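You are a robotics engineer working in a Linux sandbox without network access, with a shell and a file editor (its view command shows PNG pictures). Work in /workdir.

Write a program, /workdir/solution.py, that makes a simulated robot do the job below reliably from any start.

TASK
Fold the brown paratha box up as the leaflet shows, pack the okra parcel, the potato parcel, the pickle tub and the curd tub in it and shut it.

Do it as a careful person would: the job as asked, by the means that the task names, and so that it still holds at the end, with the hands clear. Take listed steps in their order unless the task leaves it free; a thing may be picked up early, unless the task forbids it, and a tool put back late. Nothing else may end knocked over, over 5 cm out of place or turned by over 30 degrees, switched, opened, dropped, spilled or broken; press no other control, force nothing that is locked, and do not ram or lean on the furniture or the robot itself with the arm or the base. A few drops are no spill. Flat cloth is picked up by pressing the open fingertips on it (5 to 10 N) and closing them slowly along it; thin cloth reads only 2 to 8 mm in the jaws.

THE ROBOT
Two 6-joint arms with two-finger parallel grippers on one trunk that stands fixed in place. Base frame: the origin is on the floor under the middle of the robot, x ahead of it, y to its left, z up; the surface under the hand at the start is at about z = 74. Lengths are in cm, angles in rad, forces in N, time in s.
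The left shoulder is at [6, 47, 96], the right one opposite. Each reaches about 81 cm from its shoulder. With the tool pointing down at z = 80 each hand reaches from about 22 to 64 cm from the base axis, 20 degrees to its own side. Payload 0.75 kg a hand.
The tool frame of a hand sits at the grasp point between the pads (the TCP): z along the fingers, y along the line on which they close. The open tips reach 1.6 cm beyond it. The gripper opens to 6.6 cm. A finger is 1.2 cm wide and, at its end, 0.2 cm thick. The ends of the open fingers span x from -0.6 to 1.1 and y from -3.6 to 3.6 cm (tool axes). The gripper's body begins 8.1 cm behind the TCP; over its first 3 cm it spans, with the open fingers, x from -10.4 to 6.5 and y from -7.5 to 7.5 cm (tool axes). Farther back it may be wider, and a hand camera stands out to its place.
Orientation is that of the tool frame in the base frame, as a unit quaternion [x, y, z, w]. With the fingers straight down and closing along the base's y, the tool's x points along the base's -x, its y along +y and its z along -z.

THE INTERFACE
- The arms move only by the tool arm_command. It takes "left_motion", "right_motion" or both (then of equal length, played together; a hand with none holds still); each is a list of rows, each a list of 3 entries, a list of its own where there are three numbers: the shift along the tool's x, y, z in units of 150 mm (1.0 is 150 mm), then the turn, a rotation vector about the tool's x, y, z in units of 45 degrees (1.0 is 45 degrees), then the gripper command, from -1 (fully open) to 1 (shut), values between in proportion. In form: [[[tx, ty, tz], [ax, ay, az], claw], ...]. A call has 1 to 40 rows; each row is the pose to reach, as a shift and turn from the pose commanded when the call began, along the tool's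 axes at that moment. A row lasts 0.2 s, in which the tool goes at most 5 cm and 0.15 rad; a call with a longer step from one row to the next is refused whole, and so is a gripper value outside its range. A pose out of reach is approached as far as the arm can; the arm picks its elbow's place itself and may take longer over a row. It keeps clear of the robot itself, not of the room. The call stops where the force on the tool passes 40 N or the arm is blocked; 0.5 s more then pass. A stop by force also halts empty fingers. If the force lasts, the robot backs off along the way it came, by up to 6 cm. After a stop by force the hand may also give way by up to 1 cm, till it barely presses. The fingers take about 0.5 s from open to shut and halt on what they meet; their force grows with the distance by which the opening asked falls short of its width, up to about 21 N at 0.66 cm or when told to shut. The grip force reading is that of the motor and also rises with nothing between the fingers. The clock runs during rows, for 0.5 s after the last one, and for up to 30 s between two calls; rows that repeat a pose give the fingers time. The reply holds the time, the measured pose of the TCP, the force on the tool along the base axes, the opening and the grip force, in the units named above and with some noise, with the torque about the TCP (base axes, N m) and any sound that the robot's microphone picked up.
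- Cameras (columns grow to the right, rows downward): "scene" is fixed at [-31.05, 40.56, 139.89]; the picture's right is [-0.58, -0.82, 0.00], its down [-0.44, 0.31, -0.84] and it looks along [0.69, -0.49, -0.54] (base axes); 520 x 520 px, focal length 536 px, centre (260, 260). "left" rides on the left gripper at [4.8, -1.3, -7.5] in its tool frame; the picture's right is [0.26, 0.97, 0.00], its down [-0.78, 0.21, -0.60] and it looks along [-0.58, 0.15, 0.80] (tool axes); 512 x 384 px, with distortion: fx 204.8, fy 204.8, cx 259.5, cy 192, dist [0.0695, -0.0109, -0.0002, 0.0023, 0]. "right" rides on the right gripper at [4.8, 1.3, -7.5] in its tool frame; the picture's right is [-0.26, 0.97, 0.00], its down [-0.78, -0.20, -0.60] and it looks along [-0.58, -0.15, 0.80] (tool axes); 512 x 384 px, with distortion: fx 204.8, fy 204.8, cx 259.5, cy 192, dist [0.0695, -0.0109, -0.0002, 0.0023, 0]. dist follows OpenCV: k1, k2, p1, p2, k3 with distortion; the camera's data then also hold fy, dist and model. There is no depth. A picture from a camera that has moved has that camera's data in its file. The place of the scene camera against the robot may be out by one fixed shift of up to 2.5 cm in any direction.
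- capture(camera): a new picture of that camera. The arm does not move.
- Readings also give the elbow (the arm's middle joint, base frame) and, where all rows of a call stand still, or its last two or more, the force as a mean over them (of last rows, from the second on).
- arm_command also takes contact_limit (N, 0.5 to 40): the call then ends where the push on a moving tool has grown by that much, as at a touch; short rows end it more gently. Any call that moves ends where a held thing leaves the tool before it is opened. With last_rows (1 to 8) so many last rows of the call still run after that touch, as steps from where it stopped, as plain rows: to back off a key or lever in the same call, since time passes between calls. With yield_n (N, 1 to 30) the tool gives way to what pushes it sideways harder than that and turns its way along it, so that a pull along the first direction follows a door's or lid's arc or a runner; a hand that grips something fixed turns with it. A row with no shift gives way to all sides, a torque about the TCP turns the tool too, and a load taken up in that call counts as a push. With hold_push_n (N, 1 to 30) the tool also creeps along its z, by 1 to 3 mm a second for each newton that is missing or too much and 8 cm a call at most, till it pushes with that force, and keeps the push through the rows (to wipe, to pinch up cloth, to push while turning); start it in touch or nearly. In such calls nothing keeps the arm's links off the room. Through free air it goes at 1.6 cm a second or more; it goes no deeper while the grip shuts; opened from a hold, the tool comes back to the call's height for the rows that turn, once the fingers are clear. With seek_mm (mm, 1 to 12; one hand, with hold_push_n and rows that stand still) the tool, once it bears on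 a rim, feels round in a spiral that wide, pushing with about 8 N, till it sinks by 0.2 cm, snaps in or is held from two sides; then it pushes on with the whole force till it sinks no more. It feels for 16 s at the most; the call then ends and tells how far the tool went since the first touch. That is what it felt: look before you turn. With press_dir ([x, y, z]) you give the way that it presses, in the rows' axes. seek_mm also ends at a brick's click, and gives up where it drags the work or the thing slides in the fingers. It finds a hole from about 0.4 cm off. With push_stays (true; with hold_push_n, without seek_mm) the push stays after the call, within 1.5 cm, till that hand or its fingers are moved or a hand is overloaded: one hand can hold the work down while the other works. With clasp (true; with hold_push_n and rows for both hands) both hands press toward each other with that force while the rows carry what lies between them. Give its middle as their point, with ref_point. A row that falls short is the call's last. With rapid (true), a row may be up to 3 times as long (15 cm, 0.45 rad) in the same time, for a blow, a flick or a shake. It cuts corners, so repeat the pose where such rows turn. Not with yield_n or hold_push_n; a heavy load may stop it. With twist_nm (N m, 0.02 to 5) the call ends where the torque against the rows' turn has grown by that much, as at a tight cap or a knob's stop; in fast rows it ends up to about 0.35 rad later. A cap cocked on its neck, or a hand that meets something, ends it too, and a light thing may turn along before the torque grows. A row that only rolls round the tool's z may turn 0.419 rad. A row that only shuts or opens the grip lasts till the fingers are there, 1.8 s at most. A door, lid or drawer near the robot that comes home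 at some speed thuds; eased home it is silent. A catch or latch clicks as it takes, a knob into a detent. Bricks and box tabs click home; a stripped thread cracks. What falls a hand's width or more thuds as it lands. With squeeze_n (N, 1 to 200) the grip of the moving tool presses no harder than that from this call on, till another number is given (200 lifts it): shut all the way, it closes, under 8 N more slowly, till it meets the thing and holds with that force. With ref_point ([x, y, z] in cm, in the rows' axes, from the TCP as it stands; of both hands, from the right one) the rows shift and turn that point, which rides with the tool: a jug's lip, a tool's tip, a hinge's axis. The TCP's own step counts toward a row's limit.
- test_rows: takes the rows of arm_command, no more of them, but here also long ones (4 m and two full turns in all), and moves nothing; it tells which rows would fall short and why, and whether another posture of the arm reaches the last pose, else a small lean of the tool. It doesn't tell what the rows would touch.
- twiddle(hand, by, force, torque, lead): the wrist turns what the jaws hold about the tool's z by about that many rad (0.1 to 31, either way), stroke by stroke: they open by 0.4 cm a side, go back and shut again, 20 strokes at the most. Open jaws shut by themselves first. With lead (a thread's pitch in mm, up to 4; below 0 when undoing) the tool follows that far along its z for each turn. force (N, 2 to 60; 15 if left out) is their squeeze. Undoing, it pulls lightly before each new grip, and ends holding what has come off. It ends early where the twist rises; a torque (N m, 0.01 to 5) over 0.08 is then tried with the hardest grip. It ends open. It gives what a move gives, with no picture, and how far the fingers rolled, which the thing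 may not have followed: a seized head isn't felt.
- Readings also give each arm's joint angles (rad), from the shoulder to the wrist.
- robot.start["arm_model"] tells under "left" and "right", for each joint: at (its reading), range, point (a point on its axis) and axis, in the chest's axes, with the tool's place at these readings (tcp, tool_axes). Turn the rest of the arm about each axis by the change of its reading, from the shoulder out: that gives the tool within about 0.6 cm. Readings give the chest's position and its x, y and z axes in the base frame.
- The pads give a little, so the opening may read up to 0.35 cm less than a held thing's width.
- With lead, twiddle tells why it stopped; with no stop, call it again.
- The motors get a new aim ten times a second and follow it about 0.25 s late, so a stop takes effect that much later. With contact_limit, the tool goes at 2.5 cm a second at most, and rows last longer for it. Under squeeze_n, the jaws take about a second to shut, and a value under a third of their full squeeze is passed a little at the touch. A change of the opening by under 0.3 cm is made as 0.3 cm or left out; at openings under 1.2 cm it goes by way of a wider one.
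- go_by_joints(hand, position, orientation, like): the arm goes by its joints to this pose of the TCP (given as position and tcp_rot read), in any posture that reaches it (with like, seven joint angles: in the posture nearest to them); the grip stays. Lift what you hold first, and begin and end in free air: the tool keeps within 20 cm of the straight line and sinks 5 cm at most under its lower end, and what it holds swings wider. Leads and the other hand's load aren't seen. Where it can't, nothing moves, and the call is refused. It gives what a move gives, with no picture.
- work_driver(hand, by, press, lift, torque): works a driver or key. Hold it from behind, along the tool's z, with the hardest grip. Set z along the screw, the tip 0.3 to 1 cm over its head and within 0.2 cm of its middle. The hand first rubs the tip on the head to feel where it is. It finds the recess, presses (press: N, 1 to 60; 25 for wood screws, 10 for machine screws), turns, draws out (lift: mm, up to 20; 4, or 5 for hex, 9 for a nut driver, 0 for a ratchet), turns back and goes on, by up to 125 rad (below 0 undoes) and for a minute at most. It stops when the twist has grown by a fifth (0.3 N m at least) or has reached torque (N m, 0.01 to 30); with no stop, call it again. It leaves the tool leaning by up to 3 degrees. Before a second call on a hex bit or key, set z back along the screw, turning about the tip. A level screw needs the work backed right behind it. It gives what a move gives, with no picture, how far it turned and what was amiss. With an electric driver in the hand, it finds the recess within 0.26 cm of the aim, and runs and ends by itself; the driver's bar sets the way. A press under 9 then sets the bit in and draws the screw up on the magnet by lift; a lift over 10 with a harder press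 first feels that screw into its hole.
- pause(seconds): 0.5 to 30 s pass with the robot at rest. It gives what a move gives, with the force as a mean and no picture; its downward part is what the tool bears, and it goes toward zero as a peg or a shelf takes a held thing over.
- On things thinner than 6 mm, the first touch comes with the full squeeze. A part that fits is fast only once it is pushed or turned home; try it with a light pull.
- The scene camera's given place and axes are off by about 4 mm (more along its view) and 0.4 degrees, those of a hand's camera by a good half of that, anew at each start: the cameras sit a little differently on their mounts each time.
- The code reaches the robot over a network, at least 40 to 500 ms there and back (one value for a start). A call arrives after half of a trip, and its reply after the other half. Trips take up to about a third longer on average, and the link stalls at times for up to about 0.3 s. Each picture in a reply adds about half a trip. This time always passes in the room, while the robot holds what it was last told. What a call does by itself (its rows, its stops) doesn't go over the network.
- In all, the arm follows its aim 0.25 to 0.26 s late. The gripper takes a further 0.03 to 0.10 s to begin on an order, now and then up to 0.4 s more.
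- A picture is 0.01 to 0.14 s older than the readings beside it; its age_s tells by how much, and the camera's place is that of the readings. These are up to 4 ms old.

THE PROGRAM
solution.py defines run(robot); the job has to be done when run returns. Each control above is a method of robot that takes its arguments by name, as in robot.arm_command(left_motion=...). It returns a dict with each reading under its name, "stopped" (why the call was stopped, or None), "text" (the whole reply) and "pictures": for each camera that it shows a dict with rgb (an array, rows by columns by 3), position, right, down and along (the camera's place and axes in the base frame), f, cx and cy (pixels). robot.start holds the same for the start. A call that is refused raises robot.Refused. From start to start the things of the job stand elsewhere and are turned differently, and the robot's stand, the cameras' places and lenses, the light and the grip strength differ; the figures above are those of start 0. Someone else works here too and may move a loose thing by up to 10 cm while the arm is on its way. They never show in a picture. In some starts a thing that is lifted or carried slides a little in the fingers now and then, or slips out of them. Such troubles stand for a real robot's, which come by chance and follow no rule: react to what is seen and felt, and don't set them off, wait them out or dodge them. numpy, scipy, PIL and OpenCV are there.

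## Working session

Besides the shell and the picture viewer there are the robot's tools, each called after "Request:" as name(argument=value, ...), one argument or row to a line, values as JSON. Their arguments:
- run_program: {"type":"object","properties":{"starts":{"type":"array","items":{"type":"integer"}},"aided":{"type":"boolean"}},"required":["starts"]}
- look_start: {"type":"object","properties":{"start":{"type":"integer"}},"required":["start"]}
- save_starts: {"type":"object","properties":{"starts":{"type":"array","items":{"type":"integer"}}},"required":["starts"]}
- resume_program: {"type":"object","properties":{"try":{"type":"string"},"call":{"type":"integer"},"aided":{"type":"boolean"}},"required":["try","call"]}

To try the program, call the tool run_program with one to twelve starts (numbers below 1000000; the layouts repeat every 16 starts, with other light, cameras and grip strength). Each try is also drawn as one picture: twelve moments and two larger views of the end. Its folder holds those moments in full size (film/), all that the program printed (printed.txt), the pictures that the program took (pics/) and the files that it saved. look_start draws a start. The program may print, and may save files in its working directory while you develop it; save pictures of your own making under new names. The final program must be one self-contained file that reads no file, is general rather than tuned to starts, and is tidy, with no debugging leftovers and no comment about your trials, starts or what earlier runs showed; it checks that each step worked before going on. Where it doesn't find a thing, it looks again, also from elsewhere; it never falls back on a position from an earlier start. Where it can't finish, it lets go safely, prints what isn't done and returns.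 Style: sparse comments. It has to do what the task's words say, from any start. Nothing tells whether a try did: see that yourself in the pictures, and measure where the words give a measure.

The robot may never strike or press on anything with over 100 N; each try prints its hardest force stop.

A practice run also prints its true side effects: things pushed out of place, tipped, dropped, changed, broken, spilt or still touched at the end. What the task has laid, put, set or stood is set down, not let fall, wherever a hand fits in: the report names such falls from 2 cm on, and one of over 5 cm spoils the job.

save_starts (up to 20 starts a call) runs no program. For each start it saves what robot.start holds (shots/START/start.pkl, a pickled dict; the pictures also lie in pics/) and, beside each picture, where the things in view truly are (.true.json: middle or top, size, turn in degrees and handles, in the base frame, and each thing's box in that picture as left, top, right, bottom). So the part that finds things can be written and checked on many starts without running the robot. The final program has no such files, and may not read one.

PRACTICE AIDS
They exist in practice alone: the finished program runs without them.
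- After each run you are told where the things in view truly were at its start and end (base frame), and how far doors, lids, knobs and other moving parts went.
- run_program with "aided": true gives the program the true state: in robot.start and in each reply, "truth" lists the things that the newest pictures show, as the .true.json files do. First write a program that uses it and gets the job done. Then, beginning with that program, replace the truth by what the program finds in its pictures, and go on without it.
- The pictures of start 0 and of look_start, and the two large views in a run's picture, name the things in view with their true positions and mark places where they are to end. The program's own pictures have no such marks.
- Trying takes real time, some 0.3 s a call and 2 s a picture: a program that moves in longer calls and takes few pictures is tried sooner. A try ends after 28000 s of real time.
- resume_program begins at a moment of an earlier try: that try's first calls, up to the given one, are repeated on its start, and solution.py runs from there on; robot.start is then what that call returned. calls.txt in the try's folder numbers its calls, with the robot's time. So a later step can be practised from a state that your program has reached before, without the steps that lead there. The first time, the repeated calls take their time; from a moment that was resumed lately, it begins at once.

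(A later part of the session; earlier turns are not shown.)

```bash
cd /workdir/src; cat works.py
```

```text
def flap_edge(width, angle):
    """The outer lower edge of a raised flap: how far out from its crease and how high."""
    a = math.radians(angle)
    return vec(width * math.cos(a) + 0.1 * math.sin(a), width * math.sin(a) - 0.1 * math.cos(a) + 0.1)


class Fold(Work):
    """Overbends a flap in strokes: one fingertip holds the card down, the other finger moves the flap."""

    LEAN, FIRST, tries = 48, (6, 0.012), 20

    def __init__(self, shop, name, middle, out, side, width, peak, enough, spots):
        self.name, self.middle, self.out, self.side = name, middle, out, side
        self.width, self.peak, self.enough, self.spots = width, peak, enough, spots
        self.title, self.unsure, self.shapes = "fold the " + name, {name: (0, 111)}, [{name: 20}, {name: 90}]
        self.options = list(itertools.product((0, 10, -10, 20, -20), spots))
        self.reached = self.began = self.strokes = 0
        super().__init__(shop)

    def cost(self, option):
        return super().cost(option) + 0.15 * self.spots.index(option[1])

    def crease(self, card, skew, spot):
        return Crease(card, np.add(self.middle, spot * np.abs(self.out[::-1])), self.out, self.side, skew)

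    def poses(self, card, *option):
        k = self.crease(card, *option)
        poses = [k.pose(0, 1, 14, 0, FULL_GAP), k.pose(1, flap_edge(self.width, self.rest())[0] + 0.3, 0.2, 0, FULL_GAP)]
        poses += [k.pose(-1, -inside, 0.2, lean, gap) for inside, lean, gap in ((1, 14, 6), (3, 24, 6), (1, 36, 5), (3, 48, 5), (4, 48, 1))]
        return [(self.hand, p, R) for p, R, _ in poses]

    def rest(self):
        return max(self.card[self.name], 0)

    def load(self):
        """How far what the flap carries stands out beyond its edge, and how high."""
        return 0.0, 0.0

    def done(self):
        overbent = self.reached > self.peak - 9 or self.began > self.enough
        return overbent and self.rest() > self.enough - 7 * (self.strokes > 1)

    def setback(self):
        return 0.3 * (self.rest() < self.began + 5)

    def do(self, *option):
        rig, hand = self.rig, self.hand
        k, self.began = self.crease(self.card, *option), self.rest()
        rest = self.began if self.began > 6 else 0
        inside, depth = self.take(k, rest)
        self.reached = self.bend(k, rest, inside, depth) if rest or rig.squeeze(hand) > 2.5 else 0
        self.strokes += self.reached > self.peak - 9
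        self.card[self.name] = max(rest, 0.61 * (self.reached - 16))
        if self.reached > 130:
            self.shop.touched({name: (-84, 0) for name, panel in Card.PANELS.items() if panel[0] == self.name})
        self.release(k, self.shop.aside(self, option)[1:])

    def release(self, k, away):
        """Lets the flap spring back; the inner fingertip holds the box meanwhile, unless the flap lies on it."""
        rig, hand = self.rig, self.hand
        along, fingers, gap = self.tip(k, -1)[0], rig.pose(hand)[1][:, 2], rig.gap(hand)
        lean = math.degrees(math.atan2(fingers @ k.out, -fingers[2]))
        if gap > 1.6:
            self.bear(k, [k.pose(-1, along, 0.17, lean, wider) for wider in np.arange(FULL_GAP, min(gap, 6.5), -0.4)[::-1]], -18 * UP)
            ways = [k.pose(-1, along - 0.2, 1.5, lean, FULL_GAP)]
        else:
            ways = [k.pose(-1, along, 0.9, lean, gap, rig.opening[hand])] * 2
            ways += [k.pose(-1, along, 0.9, lean, wider) for wider in np.arange(FULL_GAP, gap + 0.6, -0.8)[::-1]]
            ways += [k.pose(-1, along, 1.0, max(0, min(lean, self.rest() - 80)), FULL_GAP)]
        self.move(*ways, k.pose(-1, along + 0.3, 8 + 0.6 * self.load()[1], 0, FULL_GAP), away)

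    def take(self, k, rest):
        """Sets the fingers astride the flap; tells how far inside the one stands and how deep the other has the edge."""
        rig, hand = self.rig, self.hand
        (out, depth), (overhang, rim) = flap_edge(self.width, rest), self.load()
        end = flap_edge(self.width, self.peak)
        gap = min(FULL_GAP, out + max(3.2, 0.5 - end[0] - end[1] * math.tan(math.radians(self.LEAN))))
        far, flat, self.trim = max(out, 0.1) + overhang, depth + rim < 0.9, np.zeros(3)
        lean = -2.2 if flat else 0
        self.go(*(k.pose(1, far + 0.9, height, 1.6 * lean, gap) for height in (depth + rim + 2.5, 0.8)), squeeze_n=200)
        if flat:
            self.bear(k, [k.pose(1, far + 0.8, 0, 1.6 * lean, gap)] * 3 + [k.pose(1, far - 0.7, 0, 1.6 * lean, gap)], -6 * UP, step=0.3)
        else:
            self.go(k.pose(1, far - 0.2, min(0.6, depth + rim - 0.5), 0, gap), step=0.45)
        k.point = k.point + min(self.tip(k, 1)[0] - far - 0.05, 0.2) * k.out
        inside = rig.gap(hand) - far
        for force in (6, 12):
            self.bear(k, [k.pose(-1, -inside, 0.17, lean, rig.gap(hand), gap)] * 2, -force * UP)
        lowest = self.tip(k, 1)[1]
        while flat and lean < 1.5 and self.tip(k, 1)[1] < lowest + self.FIRST[1]:
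            lowest, lean = min(lowest, self.tip(k, 1)[1]), lean + 0.25
            self.bear(k, [k.pose(-1, -inside, 0.17, lean, rig.gap(hand), gap)], -16 * UP)
        if depth < 1.5:
            self.bear(k, [k.pose(-1, -inside, 0.17, lean, inside + out, inside + out - 0.6)] * 3, -18 * UP, squeeze_n=self.FIRST[0])
            k.point = k.point + (self.tip(k, 1)[0] - out + 0.05) * k.out
        if self.tip(k, -1)[1] > 0.9:
            raise Balked
        return -self.tip(k, -1)[0], depth - self.tip(k, 1)[1]

    def bend(self, k, rest, inside, depth):
        """Leans the hand inwards and closes it as the flap goes over, till it slips or jams; tells the angle reached."""
        rig, gentle = self.rig, inside < 2.15
        steps = []
        for angle in np.arange(rest + 3, min(self.peak, 40 + 24 * inside if gentle else 180) + 1, 3.0) if rest else (3, 9, 16, 25, 34, 43, 51):
            reach = flap_edge(self.width, angle) + (inside, -0.17)
            span, slope = np.linalg.norm(reach), math.degrees(math.atan2(reach[1], reach[0]))
            lean = max(slope - math.degrees(math.asin(min(1, depth / span))), angle - 80, 0)
            if lean > self.LEAN and angle - self.LEAN < 42:
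                break
            lean = min(lean, self.LEAN)
            gap = span * math.cos(math.radians(slope - lean))
            if angle > 90 + lean:
                gap = (inside * math.sin(math.radians(angle)) + 0.17) / math.sin(math.radians(angle - lean))
            steps.append((angle, k.pose(-1, -inside, 0.17, lean, gap, max(0.01, gap - (0.8 if gentle else 0.35)))))
        if not rest:
            self.bear(k, [way for _, way in steps], -26 * UP - 4 * k.out, step=2, turn=0.14, squeeze_n=self.FIRST[0] + 1, carrying=True)
            return 51 if rig.squeeze(self.hand) > 1 else 20
        reached, least = rest, np.inf
        for group in np.array_split(np.arange(len(steps)), len(steps) // 4 or 1):
            angles, ways = zip(*(steps[i] for i in group)) if len(group) else ([rest], [])
            if not self.bear(k, ways, -26 * UP - 4 * k.out, 0.5, squeeze_n=12 if gentle else 200):
                break
            lag = (rig.pose(self.hand)[0] - rig.goal(self.hand)[0]) @ k.out
            if angles[-1] < 105 and lag > least + 0.45:
                break
            reached, least = angles[-1], min(least, lag)
        return reached


class FrontWall(Fold):
    """Raises the front wall, with its inner wall already bent, far enough for a finger to get under it."""

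    def __init__(self, shop):
        super().__init__(shop, "front wall", (0, 9.95), (0, 1), -1, 5.72, 68, 22, (-2, 0, 2))
        self.unsure = {"front wall": (0, 60), "left side": (62, 100), "right side": (62, 100)}
        self.shapes = [{}]

    def load(self):
        return max(0, 5.1 * math.cos(math.radians(self.rest() + self.card["wall top"] + self.card["inner wall"] + 2))), 5.1

    def done(self):
        return self.rest() > self.enough


class Ear(Work):
    """Turns an ear in: one fingertip stands inside the corner, the other sweeps round it."""

    ANCHOR, PEAK, BEHIND = vec(-2.3, -2.6), 135, [(3.7, 0.1), (2.9, 1.5), (1.6, 2.7)]
    options = [(0, 1), (0, -1)]

    def __init__(self, shop, sx, sy):
        self.signs, side = vec(sx, sy), "left" if sx > 0 else "right"
        self.name = "%s %s ear" % (side, "front" if sy > 0 else "back")
        self.title, self.unsure = "turn in the " + self.name, {self.name: (-84, 111), side + " side": (62, 100)}
        super().__init__(shop)

    def cost(self, option):
        return super().cost(option) + 0.5 * (option[1] < 0)

    def pose(self, card, way, finger, height):
        span = np.subtract(finger, self.ANCHOR)
        k = Crease(card, self.signs * (self.ANCHOR + (9.6, 9.7)), self.signs * unit(span), -way * self.signs[1])
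        return k, k.pose(-1, 0, height, 4, min(FULL_GAP, np.linalg.norm(span)))

    def sweep(self, angle):
        clear = 0.85 - 0.75 * min(1, angle / 110)
        return max(3.0, self.ANCHOR @ polar(angle + 90)) * polar(angle + 90) + clear * polar(angle)

    def poses(self, card, _, way):
        stations = [(self.BEHIND[0], 14), (self.BEHIND[0], 0.2)] + [(self.sweep(angle), 0.2) for angle in (0, 70, self.PEAK)]
        return [(self.hand, *self.pose(card, way, *station)[1][:2]) for station in stations]

    def done(self):
        return self.card[self.name] > 55

    def check(self, option):
        self.shop.hover(self, option)
        return self.done() or super().check(option)

    def do(self, _, way):
        def pose(finger, height):
            return self.pose(self.card, way, finger, height)

        self.go(*(pose(self.BEHIND[0], height)[1] for height in (7, 1.0)), squeeze_n=200)
        k, down = pose(self.BEHIND[0], 0.17)
        self.trim = np.zeros(3)
        for force in (4, 14):
            self.bear(k, [down] * 2, -force * UP)
        if self.tip(k, -1)[1] > 0.9:
            raise Balked
        steps = [pose(finger, 0.17) for finger in self.BEHIND[1:] + [self.sweep(angle) for angle in range(0, self.PEAK + 1, 15)]]
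        for i in range(0, len(steps), 2):
            self.bear(steps[i][0], [step[1] for step in steps[i:i + 2]], -18 * UP, 0.5)
        self.card[self.name] = 72
        opened = [(self.sweep(self.PEAK), 0.8)] * 2 + [(self.ANCHOR + gap * polar(120), 0.8) for gap in (1.2, 2.2)]
        self.move(*(pose(*station)[1] for station in opened + [((-2.6, 3.6), 1), ((-2.6, 3.6), 8)]), step=1.5)


class Roll(Work):
    """The right hand holds the floor down; the left raises the front wall, rolls the inner wall over and pinches
    both together. Then the right presses on their top till the tabs click."""

    hand, title = "left", "roll the front wall over and latch it"
    options = list(itertools.product((-25, -15, -33), (12, 0, 22)))
    unsure = {"front wall": (15, 65), "left side": (62, 100), "right side": (62, 100)}
    LOCKS = ["front wall", "wall top", "inner wall", "left side", "right side", "left front ear", "right front ear"]

    def cost(self, option):
        return self.handicap[option] + abs(option[0] + 25) / 12 + abs(option[1] - 12) / 25

    @staticmethod
    def creases(card, skew, hold_skew):
        return Crease(card, (-1.5, 9.95), (0, 1), -1, skew), Crease(card, (1.5, -7.5), (1, 0), -1, hold_skew), Crease(card, (7, 9.6), (1, 0), -1)

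    @staticmethod
    def under(angle, clear=0.0):
        """The place of a fingertip whose finger bears the front wall at this angle."""
        steep = max(angle, 55)
        along, height = 5.72 * polar(angle) - 1.4 * polar(steep) + (0.1 + clear) * polar(steep - 90)
        return vec(along, max(height + 0.1, 0.55))

    @staticmethod
    def rolling(k, angle):
        """One finger behind the front wall, the other tip on the inner wall as it points down by this angle."""
        s = np.clip(angle / 60, 0, 1)
        inner = vec(0.3 - 0.75 * s, 5.75 - 0.45 * s) - 4 * polar(angle) + 0.1 * polar(angle + 90)
        lean, along = math.radians(np.interp(angle, (-15, 40, 70, 90), (33, 22, 10, 4))), 0.4 - 0.3 * s
        return k.between(vec(along, inner[1] - (along - inner[0]) * math.tan(lean)), inner, 0.2)

    @staticmethod
    def pinching(k):
        return k.pose(1, 0.1, 1.0, -1, 0.65, 0)

    def poses(self, card, *option):
        k, hold, top = self.creases(card, *option)
        left = [k.pose(1, *self.under(angle, 0.7), lean, FULL_GAP) for angle, lean in ((25, -35), (86, -43))]
        left += [self.rolling(k, angle) for angle in (-15, 40, 90)] + [self.pinching(k)]
        right = [hold.pose(0, 0, height, 0, 3) for height in (15, 0.2)] + [top.pose(0, 0, height, -30, 0) for height in (9, 5.5)]
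        return [("right", p, R) for p, R, _ in right] + [("left", p, R) for p, R, _ in left]

    def done(self):
        return bool(self.card.locked)

    def follow(self, ways, trimmed, **options):
        """Moves on by a little; what the hand falls short of along some directions is added to the next move."""
        self.move(*[(p + self.trim, R, gap) for p, R, gap in ways], step=0.5, **options)
        lack = ways[-1][0] - self.rig.pose(self.hand)[0]
        self.trim = self.trim + 0.6 * sum(np.clip(lack @ direction, -0.5, 0.5) * direction for direction in trimmed)
        if lack[2] < -2.0:
            raise Balked

    def do(self, *option):
        rig, card, shop = self.rig, self.card, self.shop
        _, hold, _ = self.creases(card, *option)
        self.go(hold.pose(0, 0, 8, 0, 3), hold.pose(0, 0, 1, 0, 3), hand="right")
        for force in (5, 20):
            self.move(*[hold.pose(0, 0, 0.2, 0, 3)] * 2, hand="right", push=-force * UP, at=hold.offset(0, 3))
        shop.fly("left", *shop.vantage("left", card.at(0, 8), card.at(-5, 23, 21)))
        if shop.track("left") < 0.5:
            raise Balked
        k, _, top = self.creases(card, *option)
        first = self.under(card["front wall"], 0.7)
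        shop.fly("left", *k.pose(1, *(first + 7 * polar(55)), -35, FULL_GAP))
        self.go(k.pose(1, *first, -35, FULL_GAP), step=2, squeeze_n=200)
        self.trim, rig.clicks = np.zeros(3), 0
        for angles in np.array_split(np.linspace(card["front wall"], 75, 9), 3) + [(80,), (83,), (85,), (86,)]:
            self.follow([k.pose(1, *self.under(angle), np.interp(angle, (60, 83), (-35, -43)), FULL_GAP) for angle in angles], (k.out, UP))
        card["front wall"] = 48
        self.follow([k.pose(1, *self.under(86), -42, 5.6)] * 2, (k.out, UP))
        for angles in np.split(np.arange(-15, 91, 5), (1, 2, 3, 4, 5, 7, 9, 12, 15, 18, 21)):
            self.follow([self.rolling(k, angle) for angle in angles], (k.out,), push=-3 * UP)
        card["wall top"] = 28
        self.move(*[self.pinching(k)] * 3, squeeze_n=7)
        if self.latch(k, top):
            card.locked = self.LOCKS
            for name in self.LOCKS:
                card[name] = 90
        rig.grip("left", 3 if card.locked else FULL_GAP)
        self.move(k.pose(0, -0.2, 11, -10, rig.opening["left"]))

    def latch(self, k, top):
        """Presses on the top of the wall, whose place the pinching hand gives; tells if both tabs clicked."""
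        rig = self.rig
        p, R = rig.goal("right")
        self.move((p + 9 * UP, R), hand="right")
        middle = top.point + (self.tip(k, 0)[0] + 0.23) * k.out
        for aside in (0, -0.5, 0.5):
            top.point = middle + aside * k.out
            self.go(top.pose(0, 0, 9, -30, 0), top.pose(0, 0, 6.5, -30, 0), hand="right", within=0.08)
            for force in (3, 12, 20, 27, 33, 38, 44, 50, 50):
                rig.move("right", *[top.pose(0, 0, 5.5, -30, 0)] * 2, push=-force * UP)
                if rig.clicks > 1 or self.tip(top, 0, "right")[1] < 4.9:
                    break
            self.move(top.pose(0, 0, 9, -30, 0), hand="right")
            if rig.clicks > 1:
                return True
        return False


class Held(Work):
    """A step for which the left hand stands astride the front wall and presses on the floor of the box."""

    @staticmethod
    def holding(card, skew, height):
        k = Crease(card, (-2.5, 9.72), (0, 1), -1, skew)
        return k, k.pose(-1, -1.1, height, 5, 2.6)

    def cost(self, option):
        return self.handicap[option] + abs(option[0] + 20) / 25

    def poses(self, card, skew, *option):
        look = Crease(card, (-5, -14), (0, -1), 1).pose(0, 0, 17, 0, 0)
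        return ([("right", p, R) for p, R, _ in [look] + self.reaching(card, *option)]
                + [("left", *self.holding(card, skew, height)[1][:2]) for height in (11, 0.2)])

    def do(self, skew, *option):
        rig, shop = self.rig, self.shop
        k, down = self.holding(self.card, skew, 0.17)
        above, entry, low = (self.holding(self.card, skew, height)[1] for height in (11, 6.5, 1))
        shop.fly("left", *above)
        self.go(entry, hand="left")
        self.go(low, hand="left", step=2)
        for force in (5, 20):
            self.move(down, down, hand="left", push=-force * UP, at=k.offset(-1, 2.6))
        if self.tip(k, -1, "left")[1] > 0.9 or shop.track("right") < 0.5:
            raise Balked
        self.work(*option)
        self.move(low, above, hand="left")


class BackEars(Held):
    """Overbends the back ears, so that they rest out of the back wall's way."""

    title = "set the back ears square"
    options = list(itertools.product((-25, -12, -35), (-12, 0, 12), (25, 12, 0)))
    unsure = {"left back ear": (50, 111), "right back ear": (50, 111)}

    def cost(self, option):
        return super().cost(option) + abs(option[1] + 12) / 60 + abs(option[2] - 25) / 60

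    @staticmethod
    def pushing(card, sign, skew, angle, height=3.7, clear=0.0):
        normal = polar(-angle)
        x, y = 3.2 * polar(-angle - 90) + normal * (0.1 + clear + vec(0.6, 0.45))
        return Crease(card, (sign * (9.6 + x), y - 9.7), (0, -1), 1, skew).pose(0, 0, height, 0, 0)

    def reaching(self, card, *skews):
        return [self.pushing(card, sign, skew, angle) for sign, skew in zip((1, -1), skews) for angle in (70, 166)]

    def done(self):
        return min(self.card[name] for name in self.unsure) > 81

    def work(self, *skews):
        for sign, skew, name in zip((1, -1), skews, self.unsure):
            first = min(self.card[name], 70)
            self.go(*(self.pushing(self.card, sign, skew, first, height, 1) for height in (9, 3.7)))
            self.move(*(self.pushing(self.card, sign, skew, angle) for angle in (80, 95, 110, 125, 140, 155, 166)), step=0.6)
            self.card[name] = 90
            self.move(*(self.pushing(self.card, sign, skew, *way) for way in ((130,), (90,), (80, 3.7, 0.5), (80, 9, 0.5))), step=1.5)


class BackWall(Held):
    """Takes the lid by its flap and swings it over the box, which creases the back wall."""

    title, tries = "raise the back wall", 2
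    options = list(itertools.product((-25, -12, -35), (0, 12, -12)))
    shapes = [{"back wall": 10}, {"back wall": 90}]
    unsure = {"back wall": (0, 60), "lid": (-30, 30), "lid flap": (40, 100)}

    def cost(self, option):
        return super().cost(option) + abs(option[1]) / 25

    @staticmethod
    def swung(card, skew, angle, gap=0, up=0.0, pull=-0.15):
        flap = (24.5 + pull) * polar(angle) + (2.4 + up) * polar(min(angle + 63, 135))
        return Crease(card, (0, -9.95), (0, -1), 1, skew).pose(0, *flap, min(angle - 27, 45), gap)

    def reaching(self, card, skew):
        return [self.swung(card, skew, angle) for angle in range(0, 104, 17)]

    def done(self):
        return lid_end(self.card)[1] > 2.2

    def work(self, skew):
        card = self.card
        first = math.degrees(math.atan2(*lid_end(card)[::-1]))
        self.shop.fly("right", *self.swung(card, skew, first, 3, 9, 0))
        self.go(self.swung(card, skew, first, 3, 0, 0), step=2)
        self.rig.grip("right", 0, squeeze_n=200)
        self.move(*(self.swung(card, skew, angle) for angle in np.linspace(first, 103, 21)))
        self.move(*(self.swung(card, skew, angle) for angle in range(95, 29, -5)))
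        self.rig.grip("right", 3)
        card["back wall"], card["lid"] = 20, -2
        self.move(self.swung(card, skew, 30, 3, 6))


def on_lid(wall, lid, distance, off=0.0):
    """A place on the lid's outside, as seen along the back wall's lower crease."""
    return 5.28 * polar(wall) + distance * polar(wall + lid) + off * polar(wall + lid - 90) + (0, 0.1)


def lid_end(card):
    return on_lid(card["back wall"], card["lid"], 19.22)
```

```bash
cd /workdir/src; cat probes/pick2.py; cat job.py; cat main.py; cat dbg.py; cat go.sh mk.sh
```

```text
import json
def angle_of(w): return SPY.truth.get(w.name, {}).get("now", np.nan)
def trial(w, option, rnd, out_file):
    rig, hand = w.rig, w.hand
    k = w.crease(w.card, *option); out = w.width; lean = -2.2; w.trim = np.zeros(3)
    H, N, P, S = rnd.choice((0.02, 0.04, 0.065)), rnd.choice((16, 22, 28)), rnd.choice((0, 5)), rnd.choice((5, 7, 10))
    clear = 0.4
    rec = dict(kind="pick", call=SPY.calls, flap=w.name, skew=option[0], H=H, N=N, P=P, S=S, r0=angle_of(w), out=out)
    w.go(k.pose(1, out + clear, 2.5, lean, FULL_GAP), k.pose(1, out + clear, 0.45, lean, FULL_GAP), within=0.1, squeeze_n=200)
    at = lambda l, g, ask=None: k.pose(-1, -inside, 0.17, l, g, ask)
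    inside = rig.gap(hand) - out - clear
    for force in (6, 14):
        w.bear(k, [at(lean, rig.gap(hand), FULL_GAP)] * 2, -force * UP)
    table, trace = np.inf, []
    for n in range(9):
        outer, inner = w.tip(k, 1)[1], w.tip(k, -1)[1]
        trace.append((outer, inner, lean, rig.force(hand)[2]))
        table = min(table, outer)
        if outer > table + H and inner - outer < 0.2: break
        lean += max(0.2, 5 * (inner - outer - 0.135 + H))
        if not w.bear(k, [at(lean, rig.gap(hand), FULL_GAP)], -N * UP): raise Balked
    rec.update(trace=np.round(trace, 3).tolist(), g0=rig.gap(hand), x0=w.tip(k, 1)[0] - out, h0=w.tip(k, 1)[1] - table)
    inside = -w.tip(k, -1)[0]
    gap, closes = inside + out, []
    for n in range(3):
        w.bear(k, [at(lean, gap, gap - 0.55)] * 3, -N * UP - P * k.out, squeeze_n=S)
        closes.append((rig.gap(hand), rig.squeeze(hand), w.tip(k, 1)[0] - out, w.tip(k, 1)[1] - table, w.tip(k, -1)[0] + inside, rig.force(hand) @ k.out, rig.force(hand)[2]))
        if rig.squeeze(hand) > 3.5: break
        gap = rig.gap(hand)
    gap, inside = rig.gap(hand), -w.tip(k, -1)[0]
    rec.update(closes=np.round(closes, 3).tolist(), r1=angle_of(w))
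    w.bear(k, [at(lean + u, gap, gap - 0.6) for u in (0.4, 0.8, 1.3, 2, 3, 5, 7.5)], -N * UP - P * k.out, turn=0.14, squeeze_n=S)
    rec.update(r2=angle_of(w), g2=rig.gap(hand), sq2=rig.squeeze(hand), h2=w.tip(k, 1)[1] - table, F2=(float(rig.force(hand) @ k.out), rig.force(hand)[2]), hi=w.tip(k, -1)[1] - table, xi=w.tip(k, -1)[0] + inside)
    print(json.dumps(rec, default=float), file=out_file)
    gap = rig.gap(hand)
    w.bear(k, [at(lean + 7.5, gap + 0.6)] * 2 + [at(lean + 11, gap + 0.6)], -14 * UP, turn=0.14, squeeze_n=200)
    w.move(k.pose(1, out, 1.8, 0, 5), k.pose(1, out - 1, 1.8, -3, 5), k.pose(1, out - 1, 0.3, -3, 5))
    w.move(*[k.pose(1, out - 1, 0.17, -3, 5)] * 3, push=-14 * UP, at=k.offset(1, 5))
    w.move(k.pose(1, out - 1, 2, -3, 5), k.pose(1, out - 1, 8, 0, 5))

def run(robot):
    global SPY
    SPY = Spy(robot); job = SPY.job = Job(SPY)
    job.survey(); shop, rig = job.shop, job.rig
    rnd = random.Random(int(1000 * robot.start["right_position"][0]))
    works = [Fold(shop, "right side", (-9.6, 0), (-1, 0), -1, 5.19, 171, 87, (2, -2, -5, 5)), Fold(shop, "right lid wing", (-9.24, -26.5), (-1, 0), -1, 4.52, 174, 88, (0, 2, -2)),
             Fold(shop, "left side", (9.6, 0), (1, 0), 1, 5.19, 171, 87, (2, -2, -5, 5)), Fold(shop, "lid flap", (0, -34.45), (0, -1), 1, 4.49, 120, 55, (0, 2, -2)),
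             Fold(shop, "left lid wing", (9.24, -26.5), (1, 0), 1, 4.52, 174, 88, (0, 2, -2)), Fold(shop, "inner wall", (0, 15.375), (0, 1), -1, 5.315, 152, 65, (-2, 0, 2))]
    out_file = open("picks.txt", "w", buffering=1)
    for n, count in ((2, 4), (2, 0), (0, 8), (1, 8), (3, 4), (4, 2), (5, 2)):
        w = works[n]
        try:
            if not count: shop.carry_out(w)
            for _ in range(count):
                try:
                    option = shop.approach(w)
                    w.handicap[option] += 0.2
                    shop.touched()
                    trial(w, option, rnd, out_file)
                except Balked:
                    shop.withdraw()
        except Trouble as e:
            log("FAIL", e); shop.withdraw()
        if rig.reading["time"] > 900: break
    log("END")


class Job:
    def __init__(self, robot):
        self.rig = Rig(robot)
        self.eyes = Eyes(self.rig)
        self.shop = None
        self.steps = [self.survey, self.sides, self.ears, self.inner_wall, self.front_wall, self.roll, self.lid_flaps,
                      self.back_ears, self.back_wall, self.pack, self.shut]

    def survey(self):
        views = self.eyes.calibrate()
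        self.shop = Shop(self.rig, self.eyes, Room(views, self.eyes.card))

    def easiest_first(self, works):
        shop = self.shop
        while works:
            here = shop.card.place[None]
            work = max(works, key=lambda w: shop.rate(w, here)[2][0] + 3 * min(shop.room_for(w.shapes, here)[0], 0))
            shop.carry_out(work)
            works.remove(work)

    def sides(self):
        self.easiest_first([Fold(self.shop, name + " side", (9.6 * s, 0), (s, 0), s, 5.19, 171, 87, (2, -2, -5, 5))
                            for name, s in (("left", 1), ("right", -1))])

    def ears(self):
        self.easiest_first([Ear(self.shop, sx, sy) for sx in (-1, 1) for sy in (1, -1)])

    def inner_wall(self):
        self.shop.carry_out(Fold(self.shop, "inner wall", (0, 15.375), (0, 1), -1, 5.315, 152, 65, (-2, 0, 2)))

    def front_wall(self):
        self.shop.carry_out(FrontWall(self.shop))

    def roll(self):
        self.shop.carry_out(Roll(self.shop))

    def lid_flaps(self):
        works = [Fold(self.shop, name + " lid wing", (9.24 * s, -26.5), (s, 0), s, 4.52, 174, 88, (0, 2, -2))
                 for name, s in (("left", 1), ("right", -1))]
        self.easiest_first(works + [Fold(self.shop, "lid flap", (0, -34.45), (0, -1), 1, 4.49, 120, 55, (0, 2, -2))])

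    def back_ears(self):
        self.shop.carry_out(BackEars(self.shop))

    def back_wall(self):
        try:
            self.shop.carry_out(BackWall(self.shop))
        except Trouble:
            self.back_ears()
            self.shop.carry_out(BackWall(self.shop))

    def pack(self):
        self.shop.carry_out(Pack(self.shop, order()))

    def shut(self):
        self.shop.carry_out(Shut(self.shop))
        for hand in HANDS:
            self.rig.park(hand, self.shop.over)


def run(robot):
    job = Job(robot)
    for number, step in enumerate(job.steps):
        try:
            step()
        except (Trouble, Balked, robot.Refused) as trouble:
            print("Stopped:", str(trouble) or "a hand was held up on its way")
            print("Not done:", ", ".join(step.__name__.replace("_", " ") for step in job.steps[number:]))
            if job.shop:
                job.shop.withdraw(1.2 if step == job.pack else FULL_GAP)
            return
    print("The box is folded, packed and shut.")


import sys, types, pickle, os, time as _time, traceback
np.set_printoptions(precision=2, suppress=True, linewidth=250)
_log = open("log.txt", "w", buffering=1)
def log(*a):
    print(*a, file=_log)
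_STD = ("stops so far", "time", "left_", "right_", "left j", "right j", "chest")
_short = lambda k: "".join(w[0] for w in k.split())
class Spy:
    def __init__(s, robot):
        s.robot, s.start, s.Refused, s.calls, s.truth, s.rig, s.unsure = robot, robot.start, robot.Refused, 0, {}, None, ()
        s.take(robot.start); s.shown, s.until = {}, 1e9
    def take(s, r):
        for t in r.get("truth") or []:
            s.truth[t["name"].replace("brown paratha box ", "")] = dict(t, call=s.calls)
    def brief(s):
        b = s.truth.get("brown paratha box")
        if not b: return ""
        return "| %s %.0f %s " % (b["centre"], (b["yaw"] % 360) - 180, b["tilt"] or "") + " ".join("%s=%.0f" % (_short(k), t["now"]) for k, t in sorted(s.truth.items()) if "now" in t and abs(t["now"]) > 0.9 and t["call"] == s.calls)
    def moved(s):
        out = ""
        for k, t in s.truth.items():
            if "now" not in t and "centre" in t and k != "brown paratha box":
                v = np.r_[t["centre"], t.get("yaw", 0) / 15, t.get("tilt", 0) / 15]
                if k in s.shown and np.abs(v - s.shown[k]).max() > 0.15: out += " MOVED %s %s y%.0f t%.0f" % (k, t["centre"], t.get("yaw", 0), t.get("tilt", 0))
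                if k not in s.shown or np.abs(v - s.shown[k]).max() > 0.15: s.shown[k] = v
        return out
    def __getattr__(s, name):
        def call(**kw):
            r = getattr(s.robot, name)(**kw)
            s.calls += 1; s.take(r)
            if name == "arm_command" and s.rig:
                rig = s.rig; rig.reading = r
                h = "left" if "left_motion" in kw else "right"
                extra = [l[:110] for l in r["text"].split("\n") if not l.startswith(_STD)]
                p, R = rig.pose(h); g, G = rig.goal(h)
                log(s.calls, "t%.1f" % r["time"], h[0], len(kw[h + "_motion"]), "at", p, "err", p - g, np.degrees(rotvec(R @ G.T)).round(1), "F", rig.force(h), "gap", rig.gap(h), r[h + "_finger_force"], *extra, s.brief() + s.moved())
            return r
        return call
SPY = None
def after(cls, name):
    def deco(f):
        old = getattr(cls, name)
        def new(self, *a, **k):
            out = old(self, *a, **k); f(self, out, *a, **k); return out
        setattr(cls, name, new)
    return deco
def before(cls, name):
    def deco(f):
        old = getattr(cls, name)
        def new(self, *a, **k):
            f(self, *a, **k); return old(self, *a, **k)
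        setattr(cls, name, new)
    return deco
def true_state(card):
    T = SPY.truth; s = card.state.copy()
    if "brown paratha box" not in T: return s
    b = T["brown paratha box"]
    s[:2] = b["centre"][:2]; s[5] = wrap(math.radians(b["yaw"] + 180))
    for n in card.NAMES[1:]:
        if n in T: s[card.index(n)] = math.radians(T[n].get("now", 0))
    return s
def compare(card, *tag):
    s = true_state(card); e = card.state - s
    log("SEE", SPY.calls, *tag, card.state[:2], "%.0f" % math.degrees(card.heading), "err", e[:2], "%.1f" % math.degrees(wrap(e[5])),
        " ".join("%s=%.0f/%.0f" % (_short(n), card[n], math.degrees(s[card.index(n)])) for n in card.NAMES[1:] if abs(wrap(e[card.index(n)])) > 0.09 or n in getattr(SPY, "unsure", ())))
@after(Rig, "__init__")
def _(rig, out, robot): SPY.rig = rig
@after(Rig, "look")
def _(rig, pic, camera):
    ok, jpg = cv2.imencode(".png", np.asarray(pic["rgb"], np.uint8))
    pickle.dump(dict(pic=dict(pic, rgb=jpg), truth=SPY.truth, error={h: a.error for h, a in rig.arms.items()}, state=SPY.eyes.card.state.copy(), unsure=dict(SPY.job.shop.unsure) if SPY.job.shop else {}, locked=SPY.eyes.card.locked, tints=SPY.eyes.tints[camera].astype(np.float32) if camera in HANDS else None), open("p%04d.pkl" % SPY.calls, "wb"))
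@after(Eyes, "__init__")
def _(eyes, out, rig): SPY.eyes = eyes
@after(Eyes, "sighting")
def _(eyes, s, view):
    if not s: log("CAL no sighting", SPY.calls)
@after(Eyes, "adjust")
def _(eyes, ok, S):
    if not ok or len(S) > 15: log("CAL", SPY.calls, len(S), ok, "worst %.1f prior %.1f" % (max(eyes.misfits[1:]), eyes.misfits[0]))
@after(Eyes, "calibrate")
def _(eyes, out):
    compare(eyes.card, "calibrated")
def name_of(w): return getattr(w, "title", type(w).__name__)
@after(Shop, "track")
def _(shop, share, hand):
    SPY.unsure = tuple(shop.unsure); compare(shop.card, hand[0] + str(len(shop.views)), "share %.2f" % share)
@after(Shop, "plan")
def _(shop, plan, work):
    b, s, m = shop.rate(work, shop.card.place[None])
    log("PLAN", SPY.calls, name_of(work), "here", work.options[b[0]], "slack %.1f room %.1f" % (s[0], shop.room_for(work.shapes, shop.card.place[None])[0]), *(("->", plan[1] * (1, 1, 57.3), plan[2]) if plan else ()))
@before(Shop, "withdraw")
def _(shop, *a): log("BALK", SPY.calls, traceback.format_exc().strip().split("\n")[-6:-2])
import random
@before(Fold, "take")
def _(w, k, rest):
    if not rest: w.FIRST = random.choice((4.5, 6.5)), random.choice((0.012, 0.004))
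    else: w.FIRST = Fold.FIRST
@after(Fold, "take")
def _(w, out, k, rest): log("TAKE", SPY.calls, w.name, "rest %.0f inside %.1f depth %.2f" % (rest, *out), "skew", k.skew, *(("first", *w.FIRST) if not rest else ()))
@after(Pack, "recheck")
def _(w, *a): SPY.unsure = (); compare(w.card, "recheck share 0.00")
@after(Fold, "bend")
def _(w, out, *a): log("BEND", SPY.calls, "to %.0f" % out)
@before(Shop, "hover")
def _(shop, *a):
    if shop.rig.reading["time"] > SPY.until: SPY.until = 1e9; raise Trouble("time is up")
@before(Pack, "fetch")
def _(w, *a):
    if w.rig.reading["time"] > SPY.until: SPY.until = 1e9; raise Trouble("time is up")
@after(Pack, "route")
def _(w, r, item): log("ROUTE", SPY.calls, r[0].name, r[1], r[2], r[3] * (1, 1, 1, 57.3), r[4] * (1, 1, 1, 57.3))
@after(Pack, "sight")
def _(w, ok, item, view, near, reach):
    t = SPY.truth.get(item.name)
    if t and (ok or reach < 20):
        e = item.place[:3] - vec(*t["centre"][:2], t["foot_top_z"][0]) if ok else ""
        log("ITEM", SPY.calls, item.name, ok, "%.2f" % item.score, t["centre"], "err", e, "%.0f" % math.degrees(wrap(2 * (item.place[3] - math.radians(t["yaw"]))) / 2) if ok and "parcel" in item.name else "")
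@after(Pack, "bring")
def _(w, ok, hand, item, *a): log("BRING", SPY.calls, item.name, ok, w.rig.gap(hand))
BUDGET = dict(survey=400, sides=420, ears=280, inner_wall=220, front_wall=170, roll=300, lid_flaps=520, back_ears=130, back_wall=250, pack=520, shut=220)
def save(job, k):
    robot, job.rig.robot = job.rig.robot, None
    views, job.shop.views = job.shop.views, []
    pickle.dump((dict(job.__dict__, steps=None), SPY.calls, SPY.truth), open("ck%d.pkl" % k, "wb"))
    job.rig.robot, job.shop.views = robot, views
    log("CK", k, "call", SPY.calls, "t %.0f" % job.rig.reading["time"], "real %.0f" % (_time.time() - _T0), "next", job.steps[k].__name__ if k < len(job.steps) else "")
_T0 = _time.time()
_m = sys.modules["sol"] = types.ModuleType("sol")
for _n, _c in list(globals().items()):
    if isinstance(_c, type) and _c.__module__ == Rig.__module__ and _c is not Rig or _c is Rig: setattr(_m, _n, _c)
for _c in vars(_m).values():
    if isinstance(_c, type): _c.__module__ = "sol"
def drive(robot, last=99, resume=None):
    global SPY
    SPY = Spy(robot); job = SPY.job = Job(SPY); first = 0
    if robot.start["time"] > 5:
        import glob
        for f in glob.glob("/workdir/runs/%s/ck*.pkl" % resume):
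            d, calls, truth = pickle.load(open(f, "rb"))
            if abs(d["rig"].reading["time"] - robot.start["time"]) < 6 and np.abs(d["rig"].joints("right") - job.rig.joints("right")).max() < 0.01:
                first = int(re.search(r"ck(\d+)", f)[1]); job.__dict__.update(d, steps=job.steps)
                job.rig.robot, job.rig.reading, SPY.calls, SPY.rig, SPY.eyes = SPY, robot.start, calls, job.rig, job.eyes
                SPY.truth = dict(truth, **SPY.truth); break
        else: log("FAIL no checkpoint"); return
    for k in range(first, min(last, len(job.steps))):
        SPY.until = job.rig.reading["time"] + BUDGET[job.steps[k].__name__]
        try:
            job.steps[k]()
        except Exception as e:
            log("FAIL", SPY.calls, job.steps[k].__name__, repr(e))
            if not isinstance(e, Trouble): log(traceback.format_exc())
            if not job.shop: return
            job.shop.withdraw()
        save(job, k + 1)
        if job.rig.reading["time"] > 1900: break
    log("END")
#!/bin/bash
# go.sh [last step] [resume glob]
cd /workdir/src
printf 'def run(robot):\n    drive(robot, %s, "%s")\n' "${1:-99}" "$2" > /tmp/runner.py
./mk.sh $(ls kin.py rig.py see.py eyes.py room.py shop.py works.py items.py pack.py job.py -U 2>/dev/null) dbg.py /tmp/runner.py
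#!/bin/bash
cd /workdir/src; cat "$@" > ../solution.py; python3 -m py_compile ../solution.py
```

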